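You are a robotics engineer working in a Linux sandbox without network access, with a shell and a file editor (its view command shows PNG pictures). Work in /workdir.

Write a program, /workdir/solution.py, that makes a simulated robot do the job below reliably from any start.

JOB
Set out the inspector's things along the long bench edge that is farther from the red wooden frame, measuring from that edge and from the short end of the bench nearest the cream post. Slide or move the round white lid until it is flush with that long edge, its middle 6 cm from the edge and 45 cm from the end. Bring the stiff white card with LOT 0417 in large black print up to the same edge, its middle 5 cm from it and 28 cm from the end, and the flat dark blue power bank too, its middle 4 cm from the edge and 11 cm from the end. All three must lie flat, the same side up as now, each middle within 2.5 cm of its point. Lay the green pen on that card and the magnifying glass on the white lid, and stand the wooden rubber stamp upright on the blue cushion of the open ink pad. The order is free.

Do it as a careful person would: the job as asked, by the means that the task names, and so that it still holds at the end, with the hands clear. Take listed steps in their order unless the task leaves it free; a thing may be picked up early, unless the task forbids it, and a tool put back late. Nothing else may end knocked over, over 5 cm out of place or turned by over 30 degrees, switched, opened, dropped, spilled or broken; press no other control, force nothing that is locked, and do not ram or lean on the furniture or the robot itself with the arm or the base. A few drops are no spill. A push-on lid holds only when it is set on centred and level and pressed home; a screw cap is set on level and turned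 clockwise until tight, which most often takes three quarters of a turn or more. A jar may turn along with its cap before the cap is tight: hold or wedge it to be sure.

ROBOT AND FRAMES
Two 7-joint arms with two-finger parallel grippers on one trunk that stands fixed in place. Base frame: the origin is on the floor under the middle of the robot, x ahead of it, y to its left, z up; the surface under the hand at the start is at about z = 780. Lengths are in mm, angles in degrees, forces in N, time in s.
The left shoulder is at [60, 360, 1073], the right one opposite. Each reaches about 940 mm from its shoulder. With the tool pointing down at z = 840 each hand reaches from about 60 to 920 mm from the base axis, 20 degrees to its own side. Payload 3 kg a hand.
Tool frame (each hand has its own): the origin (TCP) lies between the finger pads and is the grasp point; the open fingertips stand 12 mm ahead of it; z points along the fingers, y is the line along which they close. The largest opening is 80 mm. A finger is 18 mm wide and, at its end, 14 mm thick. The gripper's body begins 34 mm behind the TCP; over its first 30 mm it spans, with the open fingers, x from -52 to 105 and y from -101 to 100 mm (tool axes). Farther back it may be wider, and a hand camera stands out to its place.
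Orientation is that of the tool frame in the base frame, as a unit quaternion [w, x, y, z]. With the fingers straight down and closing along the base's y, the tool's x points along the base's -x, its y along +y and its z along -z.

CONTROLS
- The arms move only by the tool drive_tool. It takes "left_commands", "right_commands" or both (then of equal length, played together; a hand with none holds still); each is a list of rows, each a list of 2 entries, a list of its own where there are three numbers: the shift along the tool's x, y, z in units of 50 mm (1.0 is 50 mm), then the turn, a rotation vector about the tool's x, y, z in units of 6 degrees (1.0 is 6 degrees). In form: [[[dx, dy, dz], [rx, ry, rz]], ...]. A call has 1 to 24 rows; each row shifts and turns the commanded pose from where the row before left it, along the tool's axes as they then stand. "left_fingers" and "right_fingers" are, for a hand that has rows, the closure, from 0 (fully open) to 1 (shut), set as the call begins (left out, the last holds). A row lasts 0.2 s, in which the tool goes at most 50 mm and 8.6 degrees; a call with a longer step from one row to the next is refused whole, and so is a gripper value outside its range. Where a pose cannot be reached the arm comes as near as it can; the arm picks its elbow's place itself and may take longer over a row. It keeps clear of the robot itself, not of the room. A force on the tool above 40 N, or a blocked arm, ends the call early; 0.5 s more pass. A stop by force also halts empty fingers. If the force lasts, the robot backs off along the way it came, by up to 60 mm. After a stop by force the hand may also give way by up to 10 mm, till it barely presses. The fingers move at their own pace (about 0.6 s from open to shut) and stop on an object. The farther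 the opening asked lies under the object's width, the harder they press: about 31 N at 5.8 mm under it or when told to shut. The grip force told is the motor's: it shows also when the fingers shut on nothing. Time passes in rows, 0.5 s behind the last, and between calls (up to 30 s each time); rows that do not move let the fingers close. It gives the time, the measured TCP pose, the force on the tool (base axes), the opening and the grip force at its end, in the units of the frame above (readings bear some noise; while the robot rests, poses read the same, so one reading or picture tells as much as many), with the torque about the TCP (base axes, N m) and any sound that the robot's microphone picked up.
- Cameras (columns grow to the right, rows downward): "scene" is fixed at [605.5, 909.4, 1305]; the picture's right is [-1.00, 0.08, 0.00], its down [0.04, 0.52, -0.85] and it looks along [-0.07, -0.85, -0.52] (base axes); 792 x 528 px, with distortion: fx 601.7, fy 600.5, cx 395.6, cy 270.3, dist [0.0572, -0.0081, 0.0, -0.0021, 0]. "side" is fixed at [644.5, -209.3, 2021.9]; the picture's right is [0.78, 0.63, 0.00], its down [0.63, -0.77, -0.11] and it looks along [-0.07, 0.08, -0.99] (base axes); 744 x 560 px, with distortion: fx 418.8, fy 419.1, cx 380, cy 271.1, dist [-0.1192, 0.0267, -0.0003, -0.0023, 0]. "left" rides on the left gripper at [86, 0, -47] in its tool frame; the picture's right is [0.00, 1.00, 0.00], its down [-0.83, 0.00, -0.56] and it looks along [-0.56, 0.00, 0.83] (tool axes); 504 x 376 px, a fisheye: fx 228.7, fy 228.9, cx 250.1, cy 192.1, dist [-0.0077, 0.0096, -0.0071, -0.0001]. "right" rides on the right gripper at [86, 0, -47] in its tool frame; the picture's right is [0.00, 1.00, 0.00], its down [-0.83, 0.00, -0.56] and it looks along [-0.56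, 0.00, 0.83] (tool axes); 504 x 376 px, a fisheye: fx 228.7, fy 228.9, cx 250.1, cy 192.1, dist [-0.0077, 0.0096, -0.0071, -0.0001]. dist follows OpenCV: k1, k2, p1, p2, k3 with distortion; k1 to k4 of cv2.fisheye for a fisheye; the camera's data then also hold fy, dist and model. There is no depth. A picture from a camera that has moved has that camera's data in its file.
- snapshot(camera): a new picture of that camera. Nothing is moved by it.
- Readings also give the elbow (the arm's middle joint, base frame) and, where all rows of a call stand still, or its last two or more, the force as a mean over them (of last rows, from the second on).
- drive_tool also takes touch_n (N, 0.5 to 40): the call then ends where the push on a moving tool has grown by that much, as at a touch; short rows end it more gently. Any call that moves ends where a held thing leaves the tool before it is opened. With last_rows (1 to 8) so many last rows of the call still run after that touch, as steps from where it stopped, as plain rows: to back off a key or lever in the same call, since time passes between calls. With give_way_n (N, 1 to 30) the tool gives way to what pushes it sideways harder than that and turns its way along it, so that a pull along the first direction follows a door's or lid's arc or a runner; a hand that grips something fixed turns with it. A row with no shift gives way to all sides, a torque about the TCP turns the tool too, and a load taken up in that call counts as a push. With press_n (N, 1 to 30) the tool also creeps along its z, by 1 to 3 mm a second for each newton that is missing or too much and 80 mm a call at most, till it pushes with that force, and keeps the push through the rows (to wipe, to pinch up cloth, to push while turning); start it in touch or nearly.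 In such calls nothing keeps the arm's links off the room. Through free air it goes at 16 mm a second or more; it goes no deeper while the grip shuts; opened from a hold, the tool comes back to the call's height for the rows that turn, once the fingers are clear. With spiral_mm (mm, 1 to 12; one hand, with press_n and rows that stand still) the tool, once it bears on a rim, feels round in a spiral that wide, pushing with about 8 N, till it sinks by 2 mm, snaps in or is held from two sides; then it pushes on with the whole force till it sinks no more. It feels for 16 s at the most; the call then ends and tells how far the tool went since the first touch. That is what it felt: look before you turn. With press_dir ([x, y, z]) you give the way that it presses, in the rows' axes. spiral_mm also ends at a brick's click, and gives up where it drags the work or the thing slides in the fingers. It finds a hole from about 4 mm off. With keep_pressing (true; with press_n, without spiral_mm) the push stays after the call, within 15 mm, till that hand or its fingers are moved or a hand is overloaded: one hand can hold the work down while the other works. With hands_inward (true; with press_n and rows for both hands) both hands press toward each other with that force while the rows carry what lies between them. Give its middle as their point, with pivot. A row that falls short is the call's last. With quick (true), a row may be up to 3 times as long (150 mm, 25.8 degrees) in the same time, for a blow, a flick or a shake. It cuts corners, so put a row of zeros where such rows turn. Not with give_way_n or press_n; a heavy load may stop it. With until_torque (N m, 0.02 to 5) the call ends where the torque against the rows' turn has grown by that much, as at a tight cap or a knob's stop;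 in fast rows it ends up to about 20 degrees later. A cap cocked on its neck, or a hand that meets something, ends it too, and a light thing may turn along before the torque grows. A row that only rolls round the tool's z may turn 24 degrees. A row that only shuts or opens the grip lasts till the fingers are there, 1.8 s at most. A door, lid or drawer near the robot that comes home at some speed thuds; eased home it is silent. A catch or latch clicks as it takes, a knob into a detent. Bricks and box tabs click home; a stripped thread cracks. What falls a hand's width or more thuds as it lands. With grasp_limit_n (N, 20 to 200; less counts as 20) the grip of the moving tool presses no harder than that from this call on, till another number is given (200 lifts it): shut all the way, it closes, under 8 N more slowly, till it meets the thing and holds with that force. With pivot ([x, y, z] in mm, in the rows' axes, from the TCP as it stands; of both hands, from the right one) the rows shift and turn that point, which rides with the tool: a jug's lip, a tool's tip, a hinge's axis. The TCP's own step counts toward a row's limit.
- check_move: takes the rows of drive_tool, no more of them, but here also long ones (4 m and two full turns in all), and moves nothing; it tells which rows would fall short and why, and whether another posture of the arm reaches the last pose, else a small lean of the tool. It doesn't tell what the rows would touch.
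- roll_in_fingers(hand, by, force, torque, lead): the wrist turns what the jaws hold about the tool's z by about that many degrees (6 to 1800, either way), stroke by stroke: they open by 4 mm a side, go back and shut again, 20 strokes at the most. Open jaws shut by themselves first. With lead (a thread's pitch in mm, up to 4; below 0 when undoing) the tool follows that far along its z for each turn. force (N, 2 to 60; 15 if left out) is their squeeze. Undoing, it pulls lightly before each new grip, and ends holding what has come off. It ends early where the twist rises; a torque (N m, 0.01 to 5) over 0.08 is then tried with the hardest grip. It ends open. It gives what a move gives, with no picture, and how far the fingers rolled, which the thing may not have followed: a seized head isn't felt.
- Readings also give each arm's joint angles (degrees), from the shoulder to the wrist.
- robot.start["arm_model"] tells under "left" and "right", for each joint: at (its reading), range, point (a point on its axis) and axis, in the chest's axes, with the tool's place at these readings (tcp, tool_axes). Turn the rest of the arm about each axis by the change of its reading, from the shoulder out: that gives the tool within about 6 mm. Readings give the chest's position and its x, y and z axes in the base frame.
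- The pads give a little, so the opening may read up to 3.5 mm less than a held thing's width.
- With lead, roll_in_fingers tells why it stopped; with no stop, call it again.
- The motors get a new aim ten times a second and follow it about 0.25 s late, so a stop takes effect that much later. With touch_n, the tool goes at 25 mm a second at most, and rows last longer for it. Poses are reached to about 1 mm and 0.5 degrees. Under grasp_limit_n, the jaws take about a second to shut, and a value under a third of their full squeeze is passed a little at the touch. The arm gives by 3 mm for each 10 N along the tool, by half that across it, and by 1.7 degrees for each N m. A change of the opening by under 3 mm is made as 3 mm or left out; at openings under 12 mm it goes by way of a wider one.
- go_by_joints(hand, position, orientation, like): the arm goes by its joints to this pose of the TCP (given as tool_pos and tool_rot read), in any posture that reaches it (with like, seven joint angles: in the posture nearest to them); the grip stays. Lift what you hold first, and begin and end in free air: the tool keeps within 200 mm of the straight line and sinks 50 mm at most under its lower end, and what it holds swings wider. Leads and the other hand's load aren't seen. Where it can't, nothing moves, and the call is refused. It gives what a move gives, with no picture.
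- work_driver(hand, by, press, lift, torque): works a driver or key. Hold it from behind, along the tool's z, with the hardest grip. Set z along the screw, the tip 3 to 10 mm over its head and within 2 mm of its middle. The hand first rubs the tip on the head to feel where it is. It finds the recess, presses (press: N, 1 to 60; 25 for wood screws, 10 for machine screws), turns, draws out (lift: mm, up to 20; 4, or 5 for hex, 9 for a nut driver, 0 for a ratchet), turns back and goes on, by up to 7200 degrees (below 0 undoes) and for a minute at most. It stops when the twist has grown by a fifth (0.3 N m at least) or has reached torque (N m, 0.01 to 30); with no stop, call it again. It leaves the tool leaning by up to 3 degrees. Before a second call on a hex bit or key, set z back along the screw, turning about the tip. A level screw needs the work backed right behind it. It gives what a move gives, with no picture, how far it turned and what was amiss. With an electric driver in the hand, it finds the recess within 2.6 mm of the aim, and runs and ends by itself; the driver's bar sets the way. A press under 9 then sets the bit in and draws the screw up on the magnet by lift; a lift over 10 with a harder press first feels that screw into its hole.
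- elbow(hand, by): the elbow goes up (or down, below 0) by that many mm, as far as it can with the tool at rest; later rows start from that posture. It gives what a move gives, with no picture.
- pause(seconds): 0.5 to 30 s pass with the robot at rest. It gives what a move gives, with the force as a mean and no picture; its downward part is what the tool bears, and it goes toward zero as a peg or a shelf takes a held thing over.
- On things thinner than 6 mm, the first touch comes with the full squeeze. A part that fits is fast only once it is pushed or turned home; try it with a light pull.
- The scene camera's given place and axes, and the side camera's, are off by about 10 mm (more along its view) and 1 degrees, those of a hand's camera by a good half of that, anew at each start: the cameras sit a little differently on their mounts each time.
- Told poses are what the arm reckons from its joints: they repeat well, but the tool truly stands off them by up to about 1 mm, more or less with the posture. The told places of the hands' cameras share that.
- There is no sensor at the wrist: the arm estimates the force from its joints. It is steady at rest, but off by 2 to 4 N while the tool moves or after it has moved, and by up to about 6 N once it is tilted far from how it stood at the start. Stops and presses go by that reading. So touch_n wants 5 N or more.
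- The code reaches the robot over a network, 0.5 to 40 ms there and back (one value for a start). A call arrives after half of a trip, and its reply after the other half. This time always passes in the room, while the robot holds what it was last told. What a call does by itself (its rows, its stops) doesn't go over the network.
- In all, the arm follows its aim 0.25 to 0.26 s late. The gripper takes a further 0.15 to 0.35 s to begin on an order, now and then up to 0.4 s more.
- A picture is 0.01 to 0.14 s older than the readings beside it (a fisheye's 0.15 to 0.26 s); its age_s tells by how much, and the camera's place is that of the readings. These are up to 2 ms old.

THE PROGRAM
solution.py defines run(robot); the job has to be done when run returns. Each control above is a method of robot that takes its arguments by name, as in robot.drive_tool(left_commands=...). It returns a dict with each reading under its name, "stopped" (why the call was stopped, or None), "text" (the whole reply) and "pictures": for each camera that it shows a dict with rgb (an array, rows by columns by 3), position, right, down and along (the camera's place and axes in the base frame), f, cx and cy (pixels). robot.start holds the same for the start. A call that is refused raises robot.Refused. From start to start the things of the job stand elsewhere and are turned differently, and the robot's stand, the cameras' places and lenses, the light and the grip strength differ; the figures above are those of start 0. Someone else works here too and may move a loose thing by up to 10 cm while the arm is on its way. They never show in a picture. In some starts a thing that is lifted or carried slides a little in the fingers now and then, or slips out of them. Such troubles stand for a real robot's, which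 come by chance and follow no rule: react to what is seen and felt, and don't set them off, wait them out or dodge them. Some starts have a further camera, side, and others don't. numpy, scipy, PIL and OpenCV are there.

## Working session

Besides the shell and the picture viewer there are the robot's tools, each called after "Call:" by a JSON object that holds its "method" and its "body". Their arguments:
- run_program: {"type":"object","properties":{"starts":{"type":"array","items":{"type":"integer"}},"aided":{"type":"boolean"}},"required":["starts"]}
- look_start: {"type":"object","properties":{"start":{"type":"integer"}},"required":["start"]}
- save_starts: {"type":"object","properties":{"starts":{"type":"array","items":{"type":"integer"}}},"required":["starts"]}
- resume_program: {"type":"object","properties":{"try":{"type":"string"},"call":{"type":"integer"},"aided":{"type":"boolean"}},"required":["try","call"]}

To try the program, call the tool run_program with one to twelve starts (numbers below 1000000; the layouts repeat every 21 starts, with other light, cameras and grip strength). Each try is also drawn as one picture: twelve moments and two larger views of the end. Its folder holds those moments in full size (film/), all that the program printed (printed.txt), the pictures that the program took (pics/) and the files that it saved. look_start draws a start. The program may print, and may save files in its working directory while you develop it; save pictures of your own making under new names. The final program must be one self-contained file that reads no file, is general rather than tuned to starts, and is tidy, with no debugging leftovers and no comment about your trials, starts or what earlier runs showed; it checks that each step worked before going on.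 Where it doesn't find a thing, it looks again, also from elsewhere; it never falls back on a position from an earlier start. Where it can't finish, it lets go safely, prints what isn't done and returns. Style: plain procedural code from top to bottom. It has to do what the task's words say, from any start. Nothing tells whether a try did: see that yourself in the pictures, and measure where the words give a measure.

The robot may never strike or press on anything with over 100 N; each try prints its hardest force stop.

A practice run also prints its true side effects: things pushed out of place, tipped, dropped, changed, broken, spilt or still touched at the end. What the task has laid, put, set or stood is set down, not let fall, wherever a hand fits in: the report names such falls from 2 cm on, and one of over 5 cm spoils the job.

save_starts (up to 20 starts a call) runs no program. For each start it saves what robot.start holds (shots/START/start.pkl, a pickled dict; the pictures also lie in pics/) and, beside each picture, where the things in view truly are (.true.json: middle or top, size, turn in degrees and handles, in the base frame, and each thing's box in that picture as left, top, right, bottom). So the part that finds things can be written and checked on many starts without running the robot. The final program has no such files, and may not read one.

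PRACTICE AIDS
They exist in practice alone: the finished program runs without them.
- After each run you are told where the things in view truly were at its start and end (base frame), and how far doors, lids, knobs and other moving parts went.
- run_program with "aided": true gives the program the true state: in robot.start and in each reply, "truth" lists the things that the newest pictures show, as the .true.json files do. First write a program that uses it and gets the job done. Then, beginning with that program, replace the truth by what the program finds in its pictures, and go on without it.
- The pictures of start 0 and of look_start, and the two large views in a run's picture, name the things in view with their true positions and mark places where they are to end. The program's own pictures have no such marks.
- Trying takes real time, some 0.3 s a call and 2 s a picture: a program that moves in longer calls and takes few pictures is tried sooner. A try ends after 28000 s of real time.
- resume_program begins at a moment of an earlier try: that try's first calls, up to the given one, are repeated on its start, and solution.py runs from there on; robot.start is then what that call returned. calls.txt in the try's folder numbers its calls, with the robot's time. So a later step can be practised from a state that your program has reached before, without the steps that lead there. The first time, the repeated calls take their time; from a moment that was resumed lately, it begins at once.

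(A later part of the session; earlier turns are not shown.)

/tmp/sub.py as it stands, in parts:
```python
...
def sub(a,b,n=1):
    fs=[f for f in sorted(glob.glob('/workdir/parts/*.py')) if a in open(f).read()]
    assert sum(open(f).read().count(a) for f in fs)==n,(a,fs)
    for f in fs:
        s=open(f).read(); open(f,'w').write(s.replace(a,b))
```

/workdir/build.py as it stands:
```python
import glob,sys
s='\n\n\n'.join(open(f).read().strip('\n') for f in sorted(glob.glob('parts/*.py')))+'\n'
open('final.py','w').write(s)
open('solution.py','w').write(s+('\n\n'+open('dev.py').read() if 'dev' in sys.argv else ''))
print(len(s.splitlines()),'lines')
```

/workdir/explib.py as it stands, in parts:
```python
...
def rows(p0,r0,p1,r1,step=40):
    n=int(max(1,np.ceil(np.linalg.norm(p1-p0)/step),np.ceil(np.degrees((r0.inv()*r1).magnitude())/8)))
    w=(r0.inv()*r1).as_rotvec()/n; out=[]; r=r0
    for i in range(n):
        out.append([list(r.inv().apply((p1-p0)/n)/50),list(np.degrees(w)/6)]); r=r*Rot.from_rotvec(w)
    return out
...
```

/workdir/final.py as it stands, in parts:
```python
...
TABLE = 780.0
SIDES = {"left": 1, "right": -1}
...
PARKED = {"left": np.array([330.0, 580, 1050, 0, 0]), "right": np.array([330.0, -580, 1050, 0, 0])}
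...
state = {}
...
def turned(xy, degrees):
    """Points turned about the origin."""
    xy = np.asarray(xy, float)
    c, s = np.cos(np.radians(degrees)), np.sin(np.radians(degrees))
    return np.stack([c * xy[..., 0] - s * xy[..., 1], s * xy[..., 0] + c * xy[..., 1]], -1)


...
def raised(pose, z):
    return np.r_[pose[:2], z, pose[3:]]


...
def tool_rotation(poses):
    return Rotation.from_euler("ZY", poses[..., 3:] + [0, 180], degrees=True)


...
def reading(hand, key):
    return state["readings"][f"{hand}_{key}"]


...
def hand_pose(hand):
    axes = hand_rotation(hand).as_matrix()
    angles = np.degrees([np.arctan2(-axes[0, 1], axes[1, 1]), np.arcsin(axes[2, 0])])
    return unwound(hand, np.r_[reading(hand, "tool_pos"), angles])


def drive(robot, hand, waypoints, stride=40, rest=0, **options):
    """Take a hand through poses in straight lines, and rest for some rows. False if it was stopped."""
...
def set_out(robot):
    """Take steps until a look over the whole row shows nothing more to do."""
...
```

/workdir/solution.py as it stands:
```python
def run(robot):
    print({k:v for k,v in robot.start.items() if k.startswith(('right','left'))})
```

Call:
{"method": "resume_program", "body": {"try": "025_start95", "call": 131}}

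```text
start 95: the program ran to its end; ended at 279 s after 0 calls; force stops 0; side effects: done bag was pushed out of place; done bag is still touched; picture: runs/029_start95/film.png
truly, at the start (base frame, mm): lid middle [550.0, 90.0, 785.0], turned 90.0 degrees; bare bench strip top [480.0, -120.0, 780.0], turned 90.0 degrees; inspection card middle [408.0, 389.0, 780.0], turned 90.0 degrees; power bank middle [540.0, 429.0, 787.0], turned 90.0 degrees; pen middle [363.0, -121.0, 785.0], turned -89.0 degrees; magnifying glass middle [466.0, -241.0, 789.0], turned -92.0 degrees; rubber stamp middle [615.0, -347.0, 819.0], turned -81.0 degrees; ink pad top [490.0, -42.0, 794.0], turned -94.0 degrees; green-slip bag middle [673.0, -52.0, 892.0]; steel bowl middle [730.0, -260.0, 809.0], turned 90.0 degrees; rejected pin middle [716.0, -260.0, 788.0], turned 84.0 degrees; rejected pin middle [730.0, -258.0, 788.0], turned -85.0 degrees; ink pad middle [526.0, -45.0, 788.0], turned -94.0 degrees; rejected pin middle [744.0, -263.0, 788.0], turned 98.0 degrees; blue-slip bag middle [685.0, 111.0, 910.0], turned 90.0 degrees; black phone middle [951.0, -84.0, 811.0], turned 29.0 degrees
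truly, at the end (base frame, mm): lid middle [412.0, 49.0, 785.0], turned 92.0 degrees; bare bench strip top [480.0, -120.0, 780.0], turned 90.0 degrees; inspection card middle [400.0, 215.0, 780.0], turned 91.0 degrees; power bank middle [391.0, 388.0, 787.0], turned 90.0 degrees; pen middle [400.0, 217.0, 786.0], turned -89.0 degrees; magnifying glass middle [431.0, -345.0, 789.0], turned -99.0 degrees; rubber stamp middle [615.0, -347.0, 819.0], turned -81.0 degrees; ink pad top [550.0, -34.0, 794.0], turned -70.0 degrees; green-slip bag middle [345.0, -529.0, 899.0]; stud bag middle [467.0, -897.0, 880.0], turned 90.0 degrees; collar bag middle [667.0, -699.0, 815.0], turned 90.0 degrees; blue rag middle [679.0, -721.0, 813.0], its own corners [[742.0, -817.0, 783.0], [767.0, -658.0, 781.0], [630.0, -631.0, 796.0], [592.0, -778.0, 782.0]], 68% lying open
{'left_tool_pos': [331.2, 580.0, 1051.9], 'left_tool_rot': [-0.001, 0.001, 1.0, 0.0], 'left_force': [1.2, 0.1, -0.7], 'left_mean force': [1.09, 0.67, -0.55], 'left_moment': [-0.03, -0.14, 0.05], 'left_finger_gap': 43.9, 'left_grip_force': 0.1, 'left_joint angles': [-8.8, -39.3, -28.6, 154.1, -19.9, 63.2, -22.5], 'left_elbow': [-88.9, 376.9, 1363.0], 'right_tool_pos': [329.5, -582.3, 1019.8], 'right_tool_rot': [-0.014, -0.003, 0.997, -0.082], 'right_force': [-1.7, -0.6, -9.4], 'right_mean force': [-1.81, -0.69, -9.45], 'right_moment': [-0.44, 0.13, -0.15], 'right_finger_gap': 80.0, 'right_grip_force': 0.0, 'right_joint angles': [-6.7, -39.1, -29.8, 159.4, -33.0, 56.6, -12.9], 'right_elbow': [-87.8, -383.9, 1362.9], "left joints allow a turn about the tool's z of": [220.0, -210.0]}
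```

```bash
cd /workdir && cat /tmp/sub.py; cat > /tmp/e.py <<'E'
from sub import sub
sub('''        turn = rotation.inv() * tool_rotation(pose)
        rows.append([(rotation.inv().apply(pose[:3] - position) / 50).tolist(),
                     (turn.as_rotvec(degrees=True) / 6).tolist()])
        position, rotation = pose[:3], tool_rotation(pose)
''','''        turn = (rotation.inv() * tool_rotation(pose)).as_rotvec(degrees=True)
        turn /= max(np.linalg.norm(turn) / 8.4, 1)
        rows.append([(rotation.inv().apply(pose[:3] - position) / 50).tolist(), (turn / 6).tolist()])
        position, rotation = pose[:3], rotation * Rotation.from_rotvec(turn, degrees=True)
''')
sub('''def survey(robot):
    """Find the bench, calibrate the cameras, and chart the things and the clutter."""
    for back in (0, 80, 160):
        views = []
        for hand, side in SIDES.items():
            drive(robot, hand, [raised(hand_pose(hand), 1080), np.array([380 - back, 330 * side, 1080, 0, 0])], rest=2)
''','''def step_clear(robot, hand):
    """Draw a hand sideways out of any bag's film that it stands in, then lift it. False if it stays snagged."""
    for back, outward in ((50, 120), (80, 0), (0, 80)):
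        level = hand_pose(hand) + [-back, outward * SIDES[hand], 0, 0, 0]
        drive(robot, hand, [level], 10, rest=2)
        if drive(robot, hand, [raised(level, OVERHEAD)], 20, touch_n=8):
            return True
        drive(robot, hand, [level], 10)
    return False


def survey(robot):
    """Find the bench, calibrate the cameras, and chart the things and the clutter."""
    for back in (0, 80, 160):
        views = []
        for hand, side in SIDES.items():
            drive(robot, hand, [np.array([380 - back, 330 * side, OVERHEAD, 0, 0])], rest=2)
''')
sub('''HOVER = TABLE + 125
''','''HOVER, OVERHEAD = TABLE + 125, TABLE + 300
''')
sub('''    try:
        if survey(robot):
            set_out(robot)
    except robot.Refused as refusal:
        print("The robot refused a move:", refusal)
    withdraw(robot)
''','''    for stage in (do_job, withdraw):
        try:
            stage(robot)
        except robot.Refused as refusal:
            print("The robot refused a move:", refusal)
''')
sub('''def withdraw(robot):
''','''def do_job(robot):
    if not all(step_clear(robot, hand) for hand in SIDES):
        print("A hand is snagged, and can't be moved without dragging something along.")
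    elif not survey(robot):
        print("The bench was not found.")
    else:
        set_out(robot)


def withdraw(robot):
''')
E
cd /tmp && python3 e.py && cd /workdir && python3 build.py dev && grep -B12 -A12 "STOP" runs/025_start91/dev.txt | cut -c1-220; grep -h STOP runs/02*/dev.txt runs/01[5-9]*/dev.txt | cut -c1-200
```

```text
import glob
def sub(a,b,n=1):
    fs=[f for f in sorted(glob.glob('/workdir/parts/*.py')) if a in open(f).read()]
    assert sum(open(f).read().count(a) for f in fs)==n,(a,fs)
    for f in fs:
        s=open(f).read(); open(f,'w').write(s.replace(a,b))
1181 lines
    42 t113 l n8  [460.3  96.7 902. ] F [-1.7 -2.   0.7] gap 0.0 q7 35.3  
    43 t114 l n3  [476.1  94.  904.9] F [-1.3 -2.5  0.5] gap 0.0 q7 35.3  
  look#4 lid [111.5 408.1] z0 y0 e[-1.4 -0.1]
PLAN lid left m16.4 c0.3 from [129.5 393.4] [21.5  0.   0. ] to [ 64.4 446.4] [21.5  0.   0. ] spot [ 75.7 437.2] 0  0.1s
    45 t116 l n3 {'left_fingers': 1.0} [478.2 108.3 905.2] F [-0.2 -0.8  0.7] gap 0.0 q7 33.0  
    46 t120 l n5 {'touch_n': 9} [477.9 108.5 821.7] F [-0.4 -1.3  1.3] gap 0.0 q7 39.8  
  close#5 lid True score 0.97 shift 0.8 true 1.4
    48 t122 l n6 {'touch_n': 9} [477.3 109.  808.3] F [-0.2 -0.7  0.7] gap 0.0 q7 40.8  
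    49 t124 l n10 {'touch_n': 5} [476.8 109.5 801.7] F [-0.3 -0.7  0.9] gap 0.0 q7 41.2 TOUCH 
      TRUE lid [461.  94. 785.  91.   0.] -> [433.  69. 785.  91.   0.]
    50 t130 l n24  [437.2  73.6 801.8] F [3.  2.5 8.4] gap 0.0 q7 47.4  
      TRUE lid [433.  69. 785.  91.   0.] -> [420.  58. 785.  91.   0.]
    51 t132 l n12  [418.6  59.  802. ] F [-0.1 -0.3 -0.3] gap 1.8 q7 50.3 STOP stopped in row 11 (left hand): the force on the tool passed its limit at 40 N (the readings are from after the 
    52 t134 l n8  [418.6  59.1 905.3] F [-0.6  0.2 -0.8] gap 0.0 q7 41.1  
    53 t135 l n3  [424.7  64.3 904.7] F [-0.9 -1.   0.1] gap 0.0 q7 40.3  
  look#6 lid [ 70.6 442.7] z0 y0 e[-1.2  1.2]
PLAN lid left m21.1 c0.3 from [ 74.3 440.1] [21.5  0.   0. ] to [ 60.2 449.8] [21.5  0.   0. ] spot [ 62.9 448. ] 0  0.1s
    55 t137 l n3 {'left_fingers': 1.0} [421.8  61.6 905. ] F [-1.3 -1.2  0.5] gap 0.0 q7 41.0  
    56 t141 l n5 {'touch_n': 9} [423.1  61.5 821. ] F [-0.5 -1.3  0.6] gap 0.0 q7 47.9  
  close#7 lid True score 0.97 shift 0.9 true 1.6
    58 t143 l n6 {'touch_n': 9} [422.5  61.8 809. ] F [-0.5 -1.9  0.7] gap 0.0 q7 50.0  
    59 t145 l n10 {'touch_n': 5} [422.4  61.5 801.7] F [-0.5 -0.7  0.9] gap 0.0 q7 49.3 TOUCH 
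      TRUE lid [420.  58. 785.  91.   0.] -> [414.  53. 785.  91.   0.]
    60 t148 l n9  [410.3  52.2 801.6] F [3.4 2.6 7.5] gap 0.0 q7 52.0  
    61 t150 l n8  [408.7  52.7 902.3] F [ 0.  -1.5  0.6] gap 0.0 q7 42.1  
    74 t173 l n6  [441.2 387.9 825.3] F [-1.1 -0.7  1. ] gap 57.8 q7 -96.1 STOP stopped in row 6 (left hand): the held thing left the tool; the commanded pose is now the measured one 
    132 t275 r n4  [ 550.3 -395.6  823.9] F [-2.5 -1.8  2.7] gap 0.0 q7 10.5 STOP stopped in row 4 (right hand): the held thing left the tool; the commanded pose is now the measured one 
    141 t301 l n4  [ 476.7 -106.9  823.7] F [ 0.   0.  -2.2] gap 0.0 q7 -52.0 STOP stopped in row 4 (left hand): the held thing left the tool; the commanded pose is now the measured one 
    174 t358 r n24  [ 467.3 -294.3  824.5] F [-0.8  0.8 -1.7] gap 0.0 q7 24.4 STOP stopped in row 7 (right hand): the held thing left the tool; the commanded pose is now the measured one 
    96 t217 l n12  [417.2 375.8 825.2] F [-0.3 -1.2  0.1] gap 0.0 q7 -94.5 STOP stopped in row 11 (left hand): the held thing left the tool; the commanded pose is now the measured one 
    69 t168 l n14  [422.6  11.  802.3] F [0.4 1.6 0. ] gap 0.0 q7 51.1 STOP stopped in row 10 (left hand): the force on the tool passed its limit at 40 N (the readings are from after the 
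    198 t410 l n13  [ 548.7 -177.2  869.6] F [ 0.6  0.8 -0.7] gap 0.0 q7 67.2 STOP stopped in row 7 (left hand): the held thing left the tool; the commanded pose is now the measured one 
    81 t186 l n10 {'touch_n': 5} [391.5 392.5 795.4] F [-0.4 -0.1 -0.9] gap 67.7 q7 -102.9 STOP stopped in row 8 (left hand): the force on the tool passed its limit at 40 N (the readings are from afte
    127 t264 r n22  [ 419.7 -284.3  823.4] F [ 1.1 -2.4 -0.1] gap 0.0 q7 -2.1 STOP stopped in row 4 (right hand): the held thing left the tool; the commanded pose is now the measured one 
    142 t287 r n20  [ 411.  -189.3  823. ] F [-0.1 -0.6 -0.3] gap 0.0 q7 4.3 STOP stopped in row 8 (right hand): the held thing left the tool; the commanded pose is now the measured one 
    50 t126 l n24  [438.   86.1 801.6] F [-0.8 -0.8  1.5] gap 10.2 q7 46.5 STOP stopped in row 15 (left hand): the force on the tool passed its limit at 40 N (the readings are from after the 
    65 t158 l n13  [617.1 383.5 825.1] F [ 2.7 -0.1  2.5] gap 3.5 q7 -90.1 STOP stopped in row 6 (left hand): the held thing left the tool; the commanded pose is now the measured one 
    72 t164 l n4  [543.5 340.8 824.5] F [-0.1 -1.1 -1.4] gap 32.4 q7 -88.7 STOP stopped in row 4 (left hand): the held thing left the tool; the commanded pose is now the measured one 
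    157 t341 r n24  [ 435.9 -396.3  831.3] F [ 0.2  0.3 -1.6] gap 0.0 q7 -135.8 STOP stopped in row 14 (right hand): the held thing left the tool; the commanded pose is now the measured one 
    118 t259 r n24  [ 391.6 -173.1  831.6] F [-2.1 -2.2 -0.1] gap 0.0 q7 7.8 STOP stopped in row 1 (right hand): the held thing left the tool; the commanded pose is now the measured one 
    51 t132 l n12  [418.6  59.  802. ] F [-0.1 -0.3 -0.3] gap 1.8 q7 50.3 STOP stopped in row 11 (left hand): the force on the tool passed its limit at 40 N (the readings are from after the 
    67 t169 l n24  [433.6 382.5 792.9] F [ 0.5  1.  -0.8] gap 9.3 q7 -8.7 STOP stopped in row 13 (left hand): the force on the tool passed its limit at 40 N (the readings are from after the 
    148 t329 r n24  [ 636.5 -172.7  833.2] F [0.1 1.3 0.1] gap 0.0 q7 40.0 STOP stopped in row 4 (right hand): the held thing left the tool; the commanded pose is now the measured one 
    68 t167 l n13  [592.2 383.1 824.1] F [-1.2 -1.6 -1.1] gap 58.0 q7 -87.2 STOP stopped in row 7 (left hand): the held thing left the tool; the commanded pose is now the measured one 
    139 t324 r n24  [ 466.  -441.6  824.2] F [-0.1 -0.4  1.6] gap 0.0 q7 25.0 STOP stopped in row 6 (right hand): the held thing left the tool; the commanded pose is now the measured one 
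    104 t234 l n14  [539.3 375.1 824.8] F [-0.4  0.5 -0.3] gap 21.6 q7 -94.8 STOP stopped in row 6 (left hand): the held thing left the tool; the commanded pose is now the measured one 
    200 t397 r n15  [ 569.2 -298.4  870.2] F [ 0.3 -0.5 -1.6] gap 0.0 q7 -41.9 STOP stopped in row 5 (right hand): the held thing left the tool; the commanded pose is now the measured one 
```

```bash
cd /workdir && cat final.py - > solution.py <<'E'

def run(robot):
    state.update({"readings": robot.start, "working": None})
    rng=np.random.default_rng(1)
    def lid():
        for t in state['readings'].get('truth',[]):
            if t['name']=='lid': state['lid']=np.array(t['centre'][:2])
        return state['lid']
    home=lid().copy(); hand='left'
    step_clear(robot,'right'); drive(robot,'right',[PARKED['right']]); step_clear(robot,'left')
    stops={0:0,5:0}; n={0:0,5:0}
    for i in range(500):
        gap=(0,5)[i//10%2]
        p=lid(); goal=home+((-130,-20) if i//2%2==0 else (-20,0))+rng.uniform(-10,10,2)
        leg=goal-p; d=np.linalg.norm(leg); e=leg/d
        a=np.r_[p-25*e,801.5,0,0]; b=np.r_[p+min(d,60)*e,801.5,0,0]
        drive(robot,hand,[raised(hand_pose(hand),825 if i else 1000),raised(a,825 if i else 1000),raised(a,808)],20,rest=2,left_fingers=1-gap/80)
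        if drive(robot,hand,[raised(a,797)],1.2,touch_n=5): continue
        t=hand_pose(hand)[2]
        if t>806: print('high',i,t); continue
        n[gap]+=1
        if not drive(robot,hand,[raised(a,t-3),raised(b,t-3)],2.5):
            stops[gap]+=1; print(i,gap,reading(hand,'finger_gap'),np.round(e,1),reading(hand,'tool_pos'),lid(),state['readings']['stopped'][:80])
    print(n,stops)
    drive(robot,hand,[raised(hand_pose(hand),950)])
E
```

```text
(no output)
```

Call:
{"method": "run_program", "body": {"starts": [91,70,28,49], "aided": true}}

```text
start 91: the program ran to its end; ended at 3215 s after 1534 calls; force stops 388, the hardest at 40 N; side effects: none; picture: runs/030_start91/film.png
truly, at the start (base frame, mm): lid middle [550.0, 90.0, 785.0], turned 90.0 degrees; bare bench strip top [480.0, -120.0, 780.0], turned 90.0 degrees; inspection card middle [427.0, 337.0, 780.0], turned 90.0 degrees; power bank middle [574.0, 307.0, 787.0], turned 90.0 degrees; pen middle [402.0, -103.0, 785.0], turned -139.0 degrees; magnifying glass middle [435.0, -369.0, 789.0], turned -124.0 degrees; rubber stamp middle [565.0, -235.0, 819.0], turned -79.0 degrees; ink pad top [537.0, -21.0, 794.0], turned 177.0 degrees; ink pad middle [535.0, -57.0, 788.0], turned 177.0 degrees; green-slip bag middle [685.0, -53.0, 895.0], turned 90.0 degrees; steel bowl middle [730.0, -260.0, 809.0], turned 90.0 degrees; rejected pin middle [716.0, -260.0, 788.0], turned 84.0 degrees; blue-slip bag middle [685.0, 111.0, 910.0], turned 90.0 degrees; rejected pin middle [730.0, -258.0, 788.0], turned -85.0 degrees; rejected pin middle [744.0, -263.0, 788.0], turned 98.0 degrees; black desk fan plug middle [844.0, 255.0, 915.0], turned 90.0 degrees
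truly, at the end (base frame, mm): lid middle [414.0, 78.0, 785.0], turned 102.0 degrees; bare bench strip top [480.0, -120.0, 780.0], turned 90.0 degrees; inspection card middle [427.0, 337.0, 780.0], turned 90.0 degrees; power bank middle [574.0, 307.0, 787.0], turned 90.0 degrees; pen middle [402.0, -103.0, 785.0], turned -139.0 degrees; magnifying glass middle [435.0, -369.0, 789.0], turned -124.0 degrees; rubber stamp middle [565.0, -235.0, 819.0], turned -79.0 degrees; ink pad top [537.0, -22.0, 794.0], turned 177.0 degrees; ink pad middle [536.0, -58.0, 788.0], turned 177.0 degrees; blue-slip bag middle [685.0, 111.0, 910.0], turned 90.0 degrees; green-slip bag middle [685.0, -53.0, 895.0], turned 90.0 degrees; stud bag middle [467.0, -897.0, 880.0], turned 90.0 degrees; collar bag middle [667.0, -699.0, 815.0], turned 90.0 degrees; blue rag middle [679.0, -721.0, 813.0], its own corners [[742.0, -817.0, 783.0], [767.0, -658.0, 781.0], [630.0, -631.0, 796.0], [592.0, -778.0, 782.0]], 68% lying open
truly, parts that move: fan rotor turns from 0 (shut) to 360 (open) degrees: -0 at the start, -0 to -0 on the way, -0 at the end
 on the tool passed its limit at 40 N (th
481 0 0.0 [ 0.8 -0.6] [393.3, 87.4, 801.8] [411.  73.] stopped in row 5 (left hand): the force on the tool passed its limit at 40 N (th
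482 0 0.0 [1.  0.1] [399.5, 72.0, 801.7] [415.  73.] stopped in row 10 (left hand): the force on the tool passed its limit at 40 N (t
483 0 0.0 [1.  0.2] [392.4, 68.3, 801.9] [416.  73.] stopped in row 5 (left hand): the force on the tool passed its limit at 40 N (th
484 0 0.0 [-0.1 -1. ] [417.8, 94.1, 801.7] [415.  72.] stopped in row 6 (left hand): the force on the tool passed its limit at 40 N (th
485 0 0.0 [0.9 0.4] [394.9, 62.9, 801.8] [416.  72.] stopped in row 5 (left hand): the force on the tool passed its limit at 40 N (th
486 0 0.0 [1.  0.1] [392.2, 69.6, 801.8] [416.  72.] stopped in row 5 (left hand): the force on the tool passed its limit at 40 N (th
487 0 0.0 [1.  0.1] [398.5, 70.1, 801.8] [419.  72.] stopped in row 7 (left hand): the force on the tool passed its limit at 40 N (th
489 0 0.0 [ 0.6 -0.8] [392.4, 106.2, 801.8] [407.  88.] stopped in row 5 (left hand): the force on the tool passed its limit at 40 N (th
490 5 4.0 [ 1. -0.] [385.3, 88.0, 801.7] [408.  88.] stopped in row 6 (left hand): the force on the tool passed its limit at 40 N (th
491 5 4.0 [ 1. -0.] [386.1, 87.6, 802.0] [409.  88.] stopped in row 6 (left hand): the force on the tool passed its limit at 40 N (th
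492 5 4.0 [ 0.4 -0.9] [399.5, 107.1, 801.9] [409.  87.] stopped in row 6 (left hand): the force on the tool passed its limit at 40 N (th
493 5 4.0 [ 0.4 -0.9] [401.5, 108.2, 801.7] [409.  87.] stopped in row 5 (left hand): the force on the tool passed its limit at 40 N (th
494 5 4.0 [ 1. -0.] [390.0, 86.2, 801.9] [412.  86.] stopped in row 6 (left hand): the force on the tool passed its limit at 40 N (th
495 5 4.0 [1. 0.] [388.9, 83.8, 801.8] [412.  86.] stopped in row 5 (left hand): the force on the tool passed its limit at 40 N (th
496 5 4.0 [ 0.2 -1. ] [407.2, 105.6, 801.9] [412.  86.] stopped in row 6 (left hand): the force on the tool passed its limit at 40 N (th
497 5 4.0 [ 0. -1.] [411.4, 82.9, 801.8] [412.  78.] stopped in row 15 (left hand): the force on the tool passed its limit at 40 N (t
498 5 4.0 [1. 0.] [389.0, 77.4, 801.6] [413.  78.] stopped in row 5 (left hand): the force on the tool passed its limit at 40 N (th
499 5 4.0 [1.  0.2] [393.7, 75.4, 801.8] [414.  78.] stopped in row 6 (left hand): the force on the tool passed its limit at 40 N (th
{0: 250, 5: 250} {0: 176, 5: 211}

start 70: the program ran to its end; ended at 3156 s after 1525 calls; force stops 396, the hardest at 40 N; side effects: none; picture: runs/030_start70/film.png
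truly, at the start (base frame, mm): lid middle [550.0, 90.0, 785.0], turned 90.0 degrees; bare bench strip top [480.0, -120.0, 780.0], turned 90.0 degrees; inspection card middle [427.0, 337.0, 780.0], turned 90.0 degrees; power bank middle [574.0, 307.0, 787.0], turned 90.0 degrees; pen middle [402.0, -103.0, 785.0], turned -139.0 degrees; magnifying glass middle [435.0, -369.0, 789.0], turned -124.0 degrees; rubber stamp middle [565.0, -235.0, 819.0], turned -79.0 degrees; ink pad top [537.0, -21.0, 794.0], turned 177.0 degrees; green-slip bag middle [685.0, -52.0, 895.0], turned 90.0 degrees; ink pad middle [535.0, -57.0, 788.0], turned 177.0 degrees; steel bowl middle [730.0, -260.0, 809.0], turned 90.0 degrees; rejected pin middle [716.0, -260.0, 788.0], turned 84.0 degrees; rejected pin middle [730.0, -258.0, 788.0], turned -85.0 degrees; blue-slip bag middle [685.0, 112.0, 910.0], turned 90.0 degrees; black desk fan plug middle [844.0, 255.0, 915.0], turned 90.0 degrees; rejected pin middle [744.0, -263.0, 788.0], turned 98.0 degrees
truly, at the end (base frame, mm): lid middle [415.0, 80.0, 785.0], turned 100.0 degrees; bare bench strip top [480.0, -120.0, 780.0], turned 90.0 degrees; inspection card middle [427.0, 337.0, 780.0], turned 90.0 degrees; power bank middle [574.0, 307.0, 787.0], turned 90.0 degrees; pen middle [402.0, -103.0, 785.0], turned -139.0 degrees; magnifying glass middle [435.0, -369.0, 789.0], turned -124.0 degrees; rubber stamp middle [565.0, -235.0, 819.0], turned -79.0 degrees; ink pad top [537.0, -21.0, 794.0], turned 177.0 degrees; ink pad middle [535.0, -57.0, 788.0], turned 177.0 degrees; blue-slip bag middle [685.0, 112.0, 910.0], turned 90.0 degrees; green-slip bag middle [685.0, -52.0, 895.0], turned 90.0 degrees; stud bag middle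 [468.0, -897.0, 880.0], turned 90.0 degrees; collar bag middle [667.0, -698.0, 815.0], turned 90.0 degrees; blue rag middle [679.0, -720.0, 813.0], its own corners [[742.0, -817.0, 783.0], [767.0, -657.0, 781.0], [630.0, -631.0, 796.0], [592.0, -777.0, 782.0]], 68% lying open
truly, parts that move: fan rotor turns from 0 (shut) to 360 (open) degrees: -0 at the start, -0 to -0 on the way, -0 at the end
ce on the tool passed its limit at 40 N (th
480 0 9.9 [ 0.9 -0.5] [385.6, 89.7, 801.6] [406.  78.] stopped in row 5 (left hand): the force on the tool passed its limit at 40 N (th
481 0 0.0 [ 0.7 -0.7] [392.6, 89.6, 801.7] [409.  76.] stopped in row 7 (left hand): the force on the tool passed its limit at 40 N (th
482 0 0.0 [1.  0.1] [390.6, 74.7, 801.8] [411.  76.] stopped in row 7 (left hand): the force on the tool passed its limit at 40 N (th
483 0 0.0 [1.  0.2] [425.8, 80.9, 801.5] [437.  80.] stopped in row 20 (left hand): the force on the tool passed its limit at 40 N (t
485 0 0.0 [0.8 0.6] [409.0, 62.8, 801.6] [423.  72.] stopped in row 9 (left hand): the force on the tool passed its limit at 40 N (th
486 0 0.0 [1.  0.1] [408.8, 70.8, 801.4] [426.  72.] stopped in row 8 (left hand): the force on the tool passed its limit at 40 N (th
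487 0 0.0 [1.  0.1] [409.6, 70.7, 801.7] [429.  72.] stopped in row 8 (left hand): the force on the tool passed its limit at 40 N (th
489 0 0.0 [ 0.8 -0.6] [391.3, 93.6, 801.5] [408.  80.] stopped in row 6 (left hand): the force on the tool passed its limit at 40 N (th
490 5 4.1 [1.  0.1] [388.8, 78.6, 801.5] [410.  81.] stopped in row 7 (left hand): the force on the tool passed its limit at 40 N (th
491 5 4.1 [1. 0.] [385.9, 80.0, 801.7] [410.  81.] stopped in row 5 (left hand): the force on the tool passed its limit at 40 N (th
492 5 4.1 [ 0.6 -0.8] [396.3, 100.0, 801.5] [410.  80.] stopped in row 5 (left hand): the force on the tool passed its limit at 40 N (th
493 5 4.1 [ 0.5 -0.9] [398.3, 100.6, 801.5] [410.  80.] stopped in row 5 (left hand): the force on the tool passed its limit at 40 N (th
494 5 4.1 [1. 0.] [386.9, 78.0, 801.7] [410.  80.] stopped in row 5 (left hand): the force on the tool passed its limit at 40 N (th
495 5 4.1 [1.  0.1] [392.8, 78.5, 801.7] [412.  80.] stopped in row 7 (left hand): the force on the tool passed its limit at 40 N (th
496 5 4.1 [ 0.3 -0.9] [404.2, 102.6, 801.5] [412.  80.] stopped in row 5 (left hand): the force on the tool passed its limit at 40 N (th
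497 5 4.1 [ 0. -1.] [412.3, 103.2, 801.9] [412.  80.] stopped in row 5 (left hand): the force on the tool passed its limit at 40 N (th
498 5 4.1 [1. 0.] [391.1, 79.7, 801.6] [413.  80.] stopped in row 6 (left hand): the force on the tool passed its limit at 40 N (th
499 5 4.1 [1.  0.2] [391.9, 76.6, 801.8] [415.  80.] stopped in row 6 (left hand): the force on the tool passed its limit at 40 N (th
{0: 250, 5: 250} {0: 190, 5: 206}

start 28: the program ran to its end; ended at 3042 s after 1512 calls; force stops 422, the hardest at 40 N; side effects: none; picture: runs/030_start28/film.png
truly, at the start (base frame, mm): lid middle [550.0, 90.0, 785.0], turned 90.0 degrees; bare bench strip top [480.0, -120.0, 780.0], turned 90.0 degrees; inspection card middle [427.0, 337.0, 780.0], turned 90.0 degrees; power bank middle [574.0, 307.0, 787.0], turned 90.0 degrees; pen middle [402.0, -103.0, 785.0], turned -139.0 degrees; magnifying glass middle [435.0, -369.0, 789.0], turned -124.0 degrees; rubber stamp middle [565.0, -235.0, 819.0], turned -79.0 degrees; ink pad top [537.0, -21.0, 794.0], turned 177.0 degrees; green-slip bag middle [685.0, -52.0, 895.0], turned 90.0 degrees; ink pad middle [535.0, -57.0, 788.0], turned 177.0 degrees; blue-slip bag middle [685.0, 112.0, 910.0], turned 90.0 degrees; steel bowl middle [730.0, -260.0, 809.0], turned 90.0 degrees; rejected pin middle [716.0, -260.0, 788.0], turned 84.0 degrees; rejected pin middle [730.0, -258.0, 788.0], turned -85.0 degrees; rejected pin middle [744.0, -263.0, 788.0], turned 98.0 degrees; black desk fan plug middle [844.0, 255.0, 915.0], turned 90.0 degrees
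truly, at the end (base frame, mm): lid middle [407.0, 83.0, 785.0], turned 88.0 degrees; bare bench strip top [480.0, -120.0, 780.0], turned 90.0 degrees; inspection card middle [427.0, 337.0, 780.0], turned 90.0 degrees; power bank middle [574.0, 307.0, 787.0], turned 90.0 degrees; pen middle [402.0, -103.0, 785.0], turned -139.0 degrees; magnifying glass middle [435.0, -369.0, 789.0], turned -124.0 degrees; rubber stamp middle [565.0, -235.0, 819.0], turned -79.0 degrees; ink pad top [537.0, -21.0, 794.0], turned 177.0 degrees; ink pad middle [535.0, -57.0, 788.0], turned 177.0 degrees; blue-slip bag middle [685.0, 112.0, 910.0], turned 90.0 degrees; green-slip bag middle [685.0, -52.0, 895.0], turned 90.0 degrees; stud bag middle [468.0, -897.0, 880.0], turned 90.0 degrees; collar bag middle [667.0, -698.0, 815.0], turned 90.0 degrees; blue rag middle [679.0, -720.0, 813.0], its own corners [[742.0, -817.0, 783.0], [767.0, -657.0, 781.0], [630.0, -631.0, 796.0], [592.0, -777.0, 782.0]], 68% lying open
 on the tool passed its limit at 40 N (th
480 0 9.4 [ 0.7 -0.7] [394.5, 98.9, 801.8] [410.  83.] stopped in row 5 (left hand): the force on the tool passed its limit at 40 N (th
481 0 0.0 [ 0.6 -0.8] [396.9, 102.5, 802.0] [410.  83.] stopped in row 4 (left hand): the force on the tool passed its limit at 40 N (th
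482 0 0.0 [1. 0.] [391.9, 83.4, 801.7] [412.  83.] stopped in row 7 (left hand): the force on the tool passed its limit at 40 N (th
483 0 0.0 [1.  0.1] [388.1, 79.3, 801.8] [412.  83.] stopped in row 5 (left hand): the force on the tool passed its limit at 40 N (th
484 0 0.0 [ 0.2 -1. ] [408.4, 102.4, 801.8] [412.  82.] stopped in row 6 (left hand): the force on the tool passed its limit at 40 N (th
485 0 0.0 [ 1.  -0.2] [388.5, 86.7, 801.6] [413.  81.] stopped in row 4 (left hand): the force on the tool passed its limit at 40 N (th
486 0 0.0 [1. 0.] [392.3, 81.0, 801.6] [414.  81.] stopped in row 7 (left hand): the force on the tool passed its limit at 40 N (th
487 0 0.0 [1. 0.] [393.8, 79.7, 801.8] [416.  81.] stopped in row 6 (left hand): the force on the tool passed its limit at 40 N (th
489 0 0.0 [ 1.  -0.2] [385.7, 76.8, 801.8] [410.  72.] stopped in row 5 (left hand): the force on the tool passed its limit at 40 N (th
490 5 4.0 [1.  0.1] [394.8, 70.7, 801.6] [415.  73.] stopped in row 8 (left hand): the force on the tool passed its limit at 40 N (th
491 5 4.0 [1.  0.1] [393.1, 71.6, 801.7] [417.  74.] stopped in row 6 (left hand): the force on the tool passed its limit at 40 N (th
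492 5 4.0 [-0.3 -1. ] [423.3, 96.8, 801.9] [417.  74.] stopped in row 5 (left hand): the force on the tool passed its limit at 40 N (th
493 5 4.0 [-0.6 -0.8] [426.0, 86.2, 801.7] [415.  70.] stopped in row 9 (left hand): the force on the tool passed its limit at 40 N (th
494 5 4.0 [1.  0.1] [408.9, 69.0, 801.6] [421.  70.] stopped in row 12 (left hand): the force on the tool passed its limit at 40 N (t
495 5 4.0 [1.  0.2] [398.2, 64.8, 801.6] [422.  70.] stopped in row 5 (left hand): the force on the tool passed its limit at 40 N (th
496 5 4.0 [-0.7 -0.8] [418.9, 66.5, 801.6] [416.  63.] stopped in row 15 (left hand): the force on the tool passed its limit at 40 N (t
498 5 4.0 [ 1. -0.] [385.1, 82.6, 802.1] [407.  83.] stopped in row 5 (left hand): the force on the tool passed its limit at 40 N (th
499 5 4.0 [1.  0.1] [383.7, 79.6, 801.8] [407.  83.] stopped in row 5 (left hand): the force on the tool passed its limit at 40 N (th
{0: 250, 5: 250} {0: 206, 5: 214}

start 49: the program ran to its end; ended at 3094 s after 1520 calls; force stops 409, the hardest at 40 N; side effects: none; picture: runs/030_start49/film.png
truly, at the start (base frame, mm): lid middle [550.0, 90.0, 785.0], turned 90.0 degrees; bare bench strip top [480.0, -120.0, 780.0], turned 90.0 degrees; inspection card middle [427.0, 337.0, 780.0], turned 90.0 degrees; power bank middle [574.0, 307.0, 787.0], turned 90.0 degrees; pen middle [402.0, -103.0, 785.0], turned -139.0 degrees; magnifying glass middle [435.0, -369.0, 789.0], turned -124.0 degrees; rubber stamp middle [565.0, -235.0, 819.0], turned -79.0 degrees; ink pad top [537.0, -21.0, 794.0], turned 177.0 degrees; green-slip bag middle [685.0, -53.0, 895.0], turned 90.0 degrees; steel bowl middle [730.0, -260.0, 809.0], turned 90.0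 degrees; blue-slip bag middle [685.0, 111.0, 910.0], turned 90.0 degrees; rejected pin middle [716.0, -260.0, 788.0], turned 84.0 degrees; rejected pin middle [730.0, -258.0, 788.0], turned -85.0 degrees; ink pad middle [535.0, -57.0, 788.0], turned 177.0 degrees; rejected pin middle [744.0, -263.0, 788.0], turned 98.0 degrees; black phone middle [951.0, -84.0, 811.0], turned 29.0 degrees
truly, at the end (base frame, mm): lid middle [418.0, 73.0, 785.0], turned 96.0 degrees; bare bench strip top [480.0, -120.0, 780.0], turned 90.0 degrees; inspection card middle [427.0, 337.0, 780.0], turned 90.0 degrees; power bank middle [574.0, 307.0, 787.0], turned 90.0 degrees; pen middle [402.0, -103.0, 785.0], turned -139.0 degrees; magnifying glass middle [435.0, -369.0, 789.0], turned -124.0 degrees; rubber stamp middle [565.0, -235.0, 819.0], turned -79.0 degrees; ink pad top [538.0, -21.0, 794.0], turned 177.0 degrees; ink pad middle [536.0, -57.0, 788.0], turned 177.0 degrees; blue-slip bag middle [685.0, 111.0, 910.0], turned 90.0 degrees; green-slip bag middle [685.0, -53.0, 895.0], turned 90.0 degrees; stud bag middle [467.0, -897.0, 880.0], turned 90.0 degrees; collar bag middle [667.0, -699.0, 815.0], turned 90.0 degrees; blue rag middle [679.0, -721.0, 813.0], its own corners [[742.0, -817.0, 783.0], [767.0, -658.0, 781.0], [630.0, -631.0, 796.0], [592.0, -778.0, 782.0]], 68% lying open
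truly, parts that move: fan rotor turns from 0 (shut) to 360 (open) degrees: -0 at the start, -0 to -0 on the way, -0 at the end
 force on the tool passed its limit at 40 N (t
474 5 3.8 [1.  0.2] [410.1, 65.4, 801.8] [432.  70.] stopped in row 6 (left hand): the force on the tool passed its limit at 40 N (th
475 5 3.8 [1.  0.2] [409.3, 64.3, 801.6] [432.  70.] stopped in row 5 (left hand): the force on the tool passed its limit at 40 N (th
478 5 3.8 [1.  0.1] [389.1, 71.7, 801.7] [412.  75.] stopped in row 5 (left hand): the force on the tool passed its limit at 40 N (th
479 5 3.8 [1.  0.1] [387.7, 72.6, 801.6] [412.  75.] stopped in row 5 (left hand): the force on the tool passed its limit at 40 N (th
480 0 10.1 [ 0.9 -0.5] [392.2, 86.4, 801.6] [412.  75.] stopped in row 5 (left hand): the force on the tool passed its limit at 40 N (th
481 0 0.0 [ 0.7 -0.7] [395.9, 91.2, 801.8] [413.  74.] stopped in row 5 (left hand): the force on the tool passed its limit at 40 N (th
482 0 0.0 [1.  0.1] [391.2, 72.8, 801.6] [414.  74.] stopped in row 6 (left hand): the force on the tool passed its limit at 40 N (th
483 0 0.0 [1.  0.2] [408.4, 73.2, 801.7] [425.  76.] stopped in row 12 (left hand): the force on the tool passed its limit at 40 N (t
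486 0 0.0 [1. 0.] [419.6, 79.1, 801.9] [442.  79.] stopped in row 6 (left hand): the force on the tool passed its limit at 40 N (th
487 0 0.0 [1.  0.1] [437.7, 79.3, 801.7] [455.  80.] stopped in row 13 (left hand): the force on the tool passed its limit at 40 N (t
490 5 5.2 [1.  0.2] [401.1, 57.1, 801.7] [420.  61.] stopped in row 8 (left hand): the force on the tool passed its limit at 40 N (th
491 5 5.2 [1.  0.2] [398.7, 55.7, 802.3] [421.  61.] stopped in row 5 (left hand): the force on the tool passed its limit at 40 N (th
494 5 5.2 [1.  0.1] [381.7, 68.0, 801.8] [405.  71.] stopped in row 5 (left hand): the force on the tool passed its limit at 40 N (th
495 5 5.2 [1.  0.2] [395.1, 70.4, 801.5] [412.  72.] stopped in row 10 (left hand): the force on the tool passed its limit at 40 N (t
496 5 5.2 [ 0.6 -0.8] [398.4, 91.2, 801.6] [412.  72.] stopped in row 5 (left hand): the force on the tool passed its limit at 40 N (th
497 5 5.2 [ 0.4 -0.9] [403.4, 93.6, 801.6] [412.  72.] stopped in row 5 (left hand): the force on the tool passed its limit at 40 N (th
498 5 5.2 [1.  0.1] [391.5, 70.6, 801.8] [413.  72.] stopped in row 6 (left hand): the force on the tool passed its limit at 40 N (th
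499 5 5.2 [1.  0.2] [399.2, 69.2, 801.8] [418.  73.] stopped in row 8 (left hand): the force on the tool passed its limit at 40 N (th
{0: 250, 5: 250} {0: 196, 5: 213}
```

```bash
cd /workdir && python3 - <<'E'
import re,numpy as np,glob,collections
c=collections.Counter()
for f in glob.glob('runs/030_*/printed.txt'):
    for l in open(f):
        m=re.match(r'(\d+) (\d) (\S+) \[\s*(\S+)\s+(\S+)\s*\]',l)
        if m and int(m[1])<60: c[int(round(np.degrees(np.arctan2(float(m[5]),float(m[4])))/30)*30)]+=1
print(sorted(c.items()))
E
head -12 runs/030_start91/printed.txt | cut -c1-90
cat final.py - > solution.py <<'E'

def run(robot):
    state.update({"readings": robot.start, "working": None})
    out=open('log.txt','w')
    def lid():
        for t in state['readings'].get('truth',[]):
            if t['name']=='lid': state['lid']=np.array(t['centre'][:2])
        return state['lid']
    home=np.array([470,85.]); hand='left'; lid()
    step_clear(robot,'right'); drive(robot,'right',[PARKED['right']]); step_clear(robot,'left')
    drive(robot,hand,[np.r_[lid(),900,0,0]])
    def stroke(e,L,mode,yaw=0,log=True):
        p=lid().copy()
        a=np.r_[p-0.4*L*e,801.5,yaw,0]; b=np.r_[p+0.6*L*e,801.5,yaw,0]
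        drive(robot,hand,[raised(hand_pose(hand),825),raised(a,825),raised(a,808)],20,rest=2,left_fingers=1)
        drive(robot,hand,[raised(a,797)],1.2,touch_n=5)
        t=hand_pose(hand)[2]
        if mode[0]=='d': ok=drive(robot,hand,[raised(a,t-mode[1]),raised(b,t-mode[1])],mode[2])
        else:
            ok=drive(robot,hand,[raised(b,t)],mode[2],press_n=mode[1])
        if log: print(mode,yaw,round(np.degrees(np.arctan2(e[1],e[0]))),int(ok),round((lid()-p)@e/L,2),np.round(reading(hand,'force')).tolist(),round(hand_pose(hand)[2]-t,1),sep='|',file=out,flush=True)
    def recentre():
        for _ in range(6):
            leg=home-lid(); d=np.linalg.norm(leg)
            if d<28: return
            stroke(leg/d,min(d*1.3,60),('d',3,2.5) if leg[0]<0 else ('d',1.5,2.5),log=False)
    for mode in (('d',3,2.5),('d',1.5,2.5),('d',2,1.2),('d',2,6),('p',4,2.5),('p',8,2.5),('p',8,6),('p',14,2.5)):
        for yaw in (0,90):
            for ang in (0,180,90,270,45,225,315,135):
                recentre()
                stroke(turned((1,0),ang),40,mode,yaw)
    drive(robot,hand,[raised(hand_pose(hand),950)])
E
```

```text
[(-120, 2), (-90, 10), (-60, 17), (-30, 17), (0, 116), (30, 22), (60, 2)]
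2 0 0.0 [1.  0.1] [445.0, 80.5, 802.4] [464.  82.] stopped in row 8 (left hand): the force
3 0 0.0 [1.  0.1] [443.0, 79.2, 801.6] [464.  82.] stopped in row 5 (left hand): the force
6 0 0.0 [1.  0.2] [402.1, 66.5, 801.7] [422.  71.] stopped in row 7 (left hand): the force
7 0 0.0 [1.  0.2] [401.4, 67.8, 802.0] [423.  71.] stopped in row 6 (left hand): the force
9 0 0.0 [ 0.9 -0.4] [386.4, 76.5, 801.7] [409.  67.] stopped in row 4 (left hand): the for
10 5 4.0 [1.  0.1] [385.7, 63.9, 801.6] [409.  67.] stopped in row 5 (left hand): the forc
11 5 4.0 [1.  0.3] [390.8, 61.8, 801.8] [411.  67.] stopped in row 6 (left hand): the forc
12 5 4.0 [0.9 0.4] [419.7, 70.4, 801.7] [422.  70.] stopped in row 18 (left hand): the for
13 5 4.0 [-0.3 -1. ] [425.0, 80.1, 801.8] [421.  66.] stopped in row 10 (left hand): the f
14 5 4.0 [1.  0.3] [398.3, 58.7, 801.7] [421.  66.] stopped in row 5 (left hand): the forc
15 5 4.0 [1.  0.1] [400.1, 62.8, 801.7] [422.  66.] stopped in row 6 (left hand): the forc
17 5 4.0 [-0.2 -1. ] [424.8, 84.3, 801.8] [423.  81.] stopped in row 15 (left hand): the f
```

Call:
{"method": "run_program", "body": {"starts": [91], "aided": true}}

```text
start 91: the program ran to its end; ended at 3024 s after 1436 calls; force stops 377, the hardest at 40 N; side effects: none; picture: runs/031_start91/film.png
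truly, at the start (base frame, mm): lid middle [550.0, 90.0, 785.0], turned 90.0 degrees; bare bench strip top [480.0, -120.0, 780.0], turned 90.0 degrees; inspection card middle [427.0, 337.0, 780.0], turned 90.0 degrees; power bank middle [574.0, 307.0, 787.0], turned 90.0 degrees; pen middle [402.0, -103.0, 785.0], turned -139.0 degrees; magnifying glass middle [435.0, -369.0, 789.0], turned -124.0 degrees; rubber stamp middle [565.0, -235.0, 819.0], turned -79.0 degrees; ink pad top [537.0, -21.0, 794.0], turned 177.0 degrees; ink pad middle [535.0, -57.0, 788.0], turned 177.0 degrees; green-slip bag middle [685.0, -53.0, 895.0], turned 90.0 degrees; steel bowl middle [730.0, -260.0, 809.0], turned 90.0 degrees; rejected pin middle [716.0, -260.0, 788.0], turned 84.0 degrees; blue-slip bag middle [685.0, 111.0, 910.0], turned 90.0 degrees; rejected pin middle [730.0, -258.0, 788.0], turned -85.0 degrees; rejected pin middle [744.0, -263.0, 788.0], turned 98.0 degrees; black desk fan plug middle [844.0, 255.0, 915.0], turned 90.0 degrees
truly, at the end (base frame, mm): lid middle [434.0, 104.0, 785.0], turned 85.0 degrees; bare bench strip top [480.0, -120.0, 780.0], turned 90.0 degrees; inspection card middle [427.0, 337.0, 780.0], turned 90.0 degrees; power bank middle [574.0, 307.0, 787.0], turned 90.0 degrees; pen middle [402.0, -103.0, 785.0], turned -139.0 degrees; magnifying glass middle [435.0, -369.0, 789.0], turned -124.0 degrees; rubber stamp middle [565.0, -235.0, 819.0], turned -79.0 degrees; ink pad top [537.0, -21.0, 794.0], turned 177.0 degrees; ink pad middle [535.0, -57.0, 788.0], turned 177.0 degrees; blue-slip bag middle [685.0, 111.0, 910.0], turned 90.0 degrees; green-slip bag middle [685.0, -53.0, 895.0], turned 90.0 degrees; stud bag middle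 [467.0, -897.0, 880.0], turned 90.0 degrees; collar bag middle [667.0, -699.0, 815.0], turned 90.0 degrees; blue rag middle [679.0, -721.0, 813.0], its own corners [[742.0, -817.0, 783.0], [767.0, -658.0, 781.0], [630.0, -631.0, 796.0], [592.0, -778.0, 782.0]], 68% lying open; black desk fan plug middle [844.0, 255.0, 915.0], turned 90.0 degrees
```

```bash
cd /workdir && python3 - <<'E'
import collections
R=collections.OrderedDict()
for l in open('runs/031_start91/log.txt'):
    m,yaw,ang,ok,f,F,dz=l.strip().split('|'); R.setdefault((m,yaw),[]).append(f"{ang}:{f}{'' if ok=='1' else 'X'}(z{eval(F)[2]:.0f})")
for k,v in R.items(): print(k,' '.join(v))
E
```

```text
("('d', 3, 2.5)", '0') 0:0.05X(z2) 180:0.65(z6) 90:0.32(z8) -90:0.25(z11) 45:0.07X(z1) -135:0.3(z10) -45:0.0X(z0) 135:0.62(z5)
("('d', 3, 2.5)", '90') 0:0.05X(z3) 180:0.62(z6) 90:0.65(z11) -90:0.48X(z1) 45:0.58(z8) -135:0.35(z10) -45:0.07X(z0) 135:0.3(z7)
("('d', 1.5, 2.5)", '0') 0:0.5(z9) 180:0.62(z5) 90:0.2(z3) -90:0.02X(z2) 45:0.09X(z1) -135:0.27(z6) -45:0.0X(z1) 135:0.37(z6)
("('d', 1.5, 2.5)", '90') 0:0.0X(z1) 180:0.52(z8) 90:0.48(z7) -90:0.62(z8) 45:0.02X(z3) -135:0.39(z7) -45:0.0X(z1) 135:0.55(z4)
("('d', 2, 1.2)", '0') 0:0.05X(z2) 180:0.38(z7) 90:0.45(z7) -90:0.22(z8) 45:0.32(z9) -135:0.23(z8) -45:0.46(z8) 135:0.53(z5)
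("('d', 2, 1.2)", '90') 0:0.18X(z1) 180:0.25(z8) 90:0.35(z8) -90:0.32(z7) 45:0.21(z8) -135:0.46(z8) -45:0.0X(z1) 135:0.48(z6)
("('d', 2, 6)", '0') 0:0.02X(z2) 180:0.25(z8) 90:0.28(z7) -90:0.0X(z1) 45:0.18X(z1) -135:0.62(z27) -45:0.0X(z3) 135:0.21(z7)
("('d', 2, 6)", '90') 0:0.0X(z0) 180:0.65(z6) 90:0.5(z8) -90:0.02X(z1) 45:0.53(z8) -135:0.51(z8) -45:0.02X(z3) 135:0.67(z6)
("('p', 4, 2.5)", '0') 0:0.02(z4) 180:0.15(z4) 90:0.08(z4) -90:0.05(z5) 45:0.07(z2) -135:0.09(z2) -45:0.02(z3) 135:0.16(z1)
("('p', 4, 2.5)", '90') 0:0.02(z4) 180:0.3(z4) 90:0.38(z3) -90:0.18(z3) 45:0.09(z1) -135:0.28(z2) -45:0.02X(z1) 135:0.42(z4)
("('p', 8, 2.5)", '0') 0:0.0X(z2) 180:0.35(z7) 90:0.48(z9) -90:0.0X(z0) 45:0.04X(z2) -135:0.28(z7) -45:0.02X(z1) 135:0.44(z7)
("('p', 8, 2.5)", '90') 0:0.02X(z2) 180:0.55(z9) 90:0.57(z8) -90:0.52(z8) 45:0.05X(z2) -135:0.58(z6) -45:0.04X(z2) 135:0.71(z7)
("('p', 8, 6)", '0') 0:0.02X(z1) 180:0.35(z10) 90:0.52(z7) -90:0.15X(z2) 45:0.12X(z1) -135:0.05X(z2) -45:0.0X(z2) 135:0.58(z8)
("('p', 8, 6)", '90') 0:0.05X(z1) 180:0.72(z7) 90:0.68(z6) -90:0.05X(z1) 45:0.04X(z1) -135:0.21X(z2) -45:0.02X(z2) 135:0.6(z5)
("('p', 14, 2.5)", '0') 0:0.02X(z2) 180:0.48(z13) 90:0.5(z14) -90:0.1X(z1) 45:0.07X(z2) -135:0.12X(z1) -45:0.0X(z2) 135:0.39(z13)
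("('p', 14, 2.5)", '90') 0:0.02X(z4) 180:0.52(z16) 90:0.6(z14) -90:0.02X(z1) 45:0.14X(z2) -135:0.58(z16) -45:0.04X(z3) 135:0.51(z14)
```

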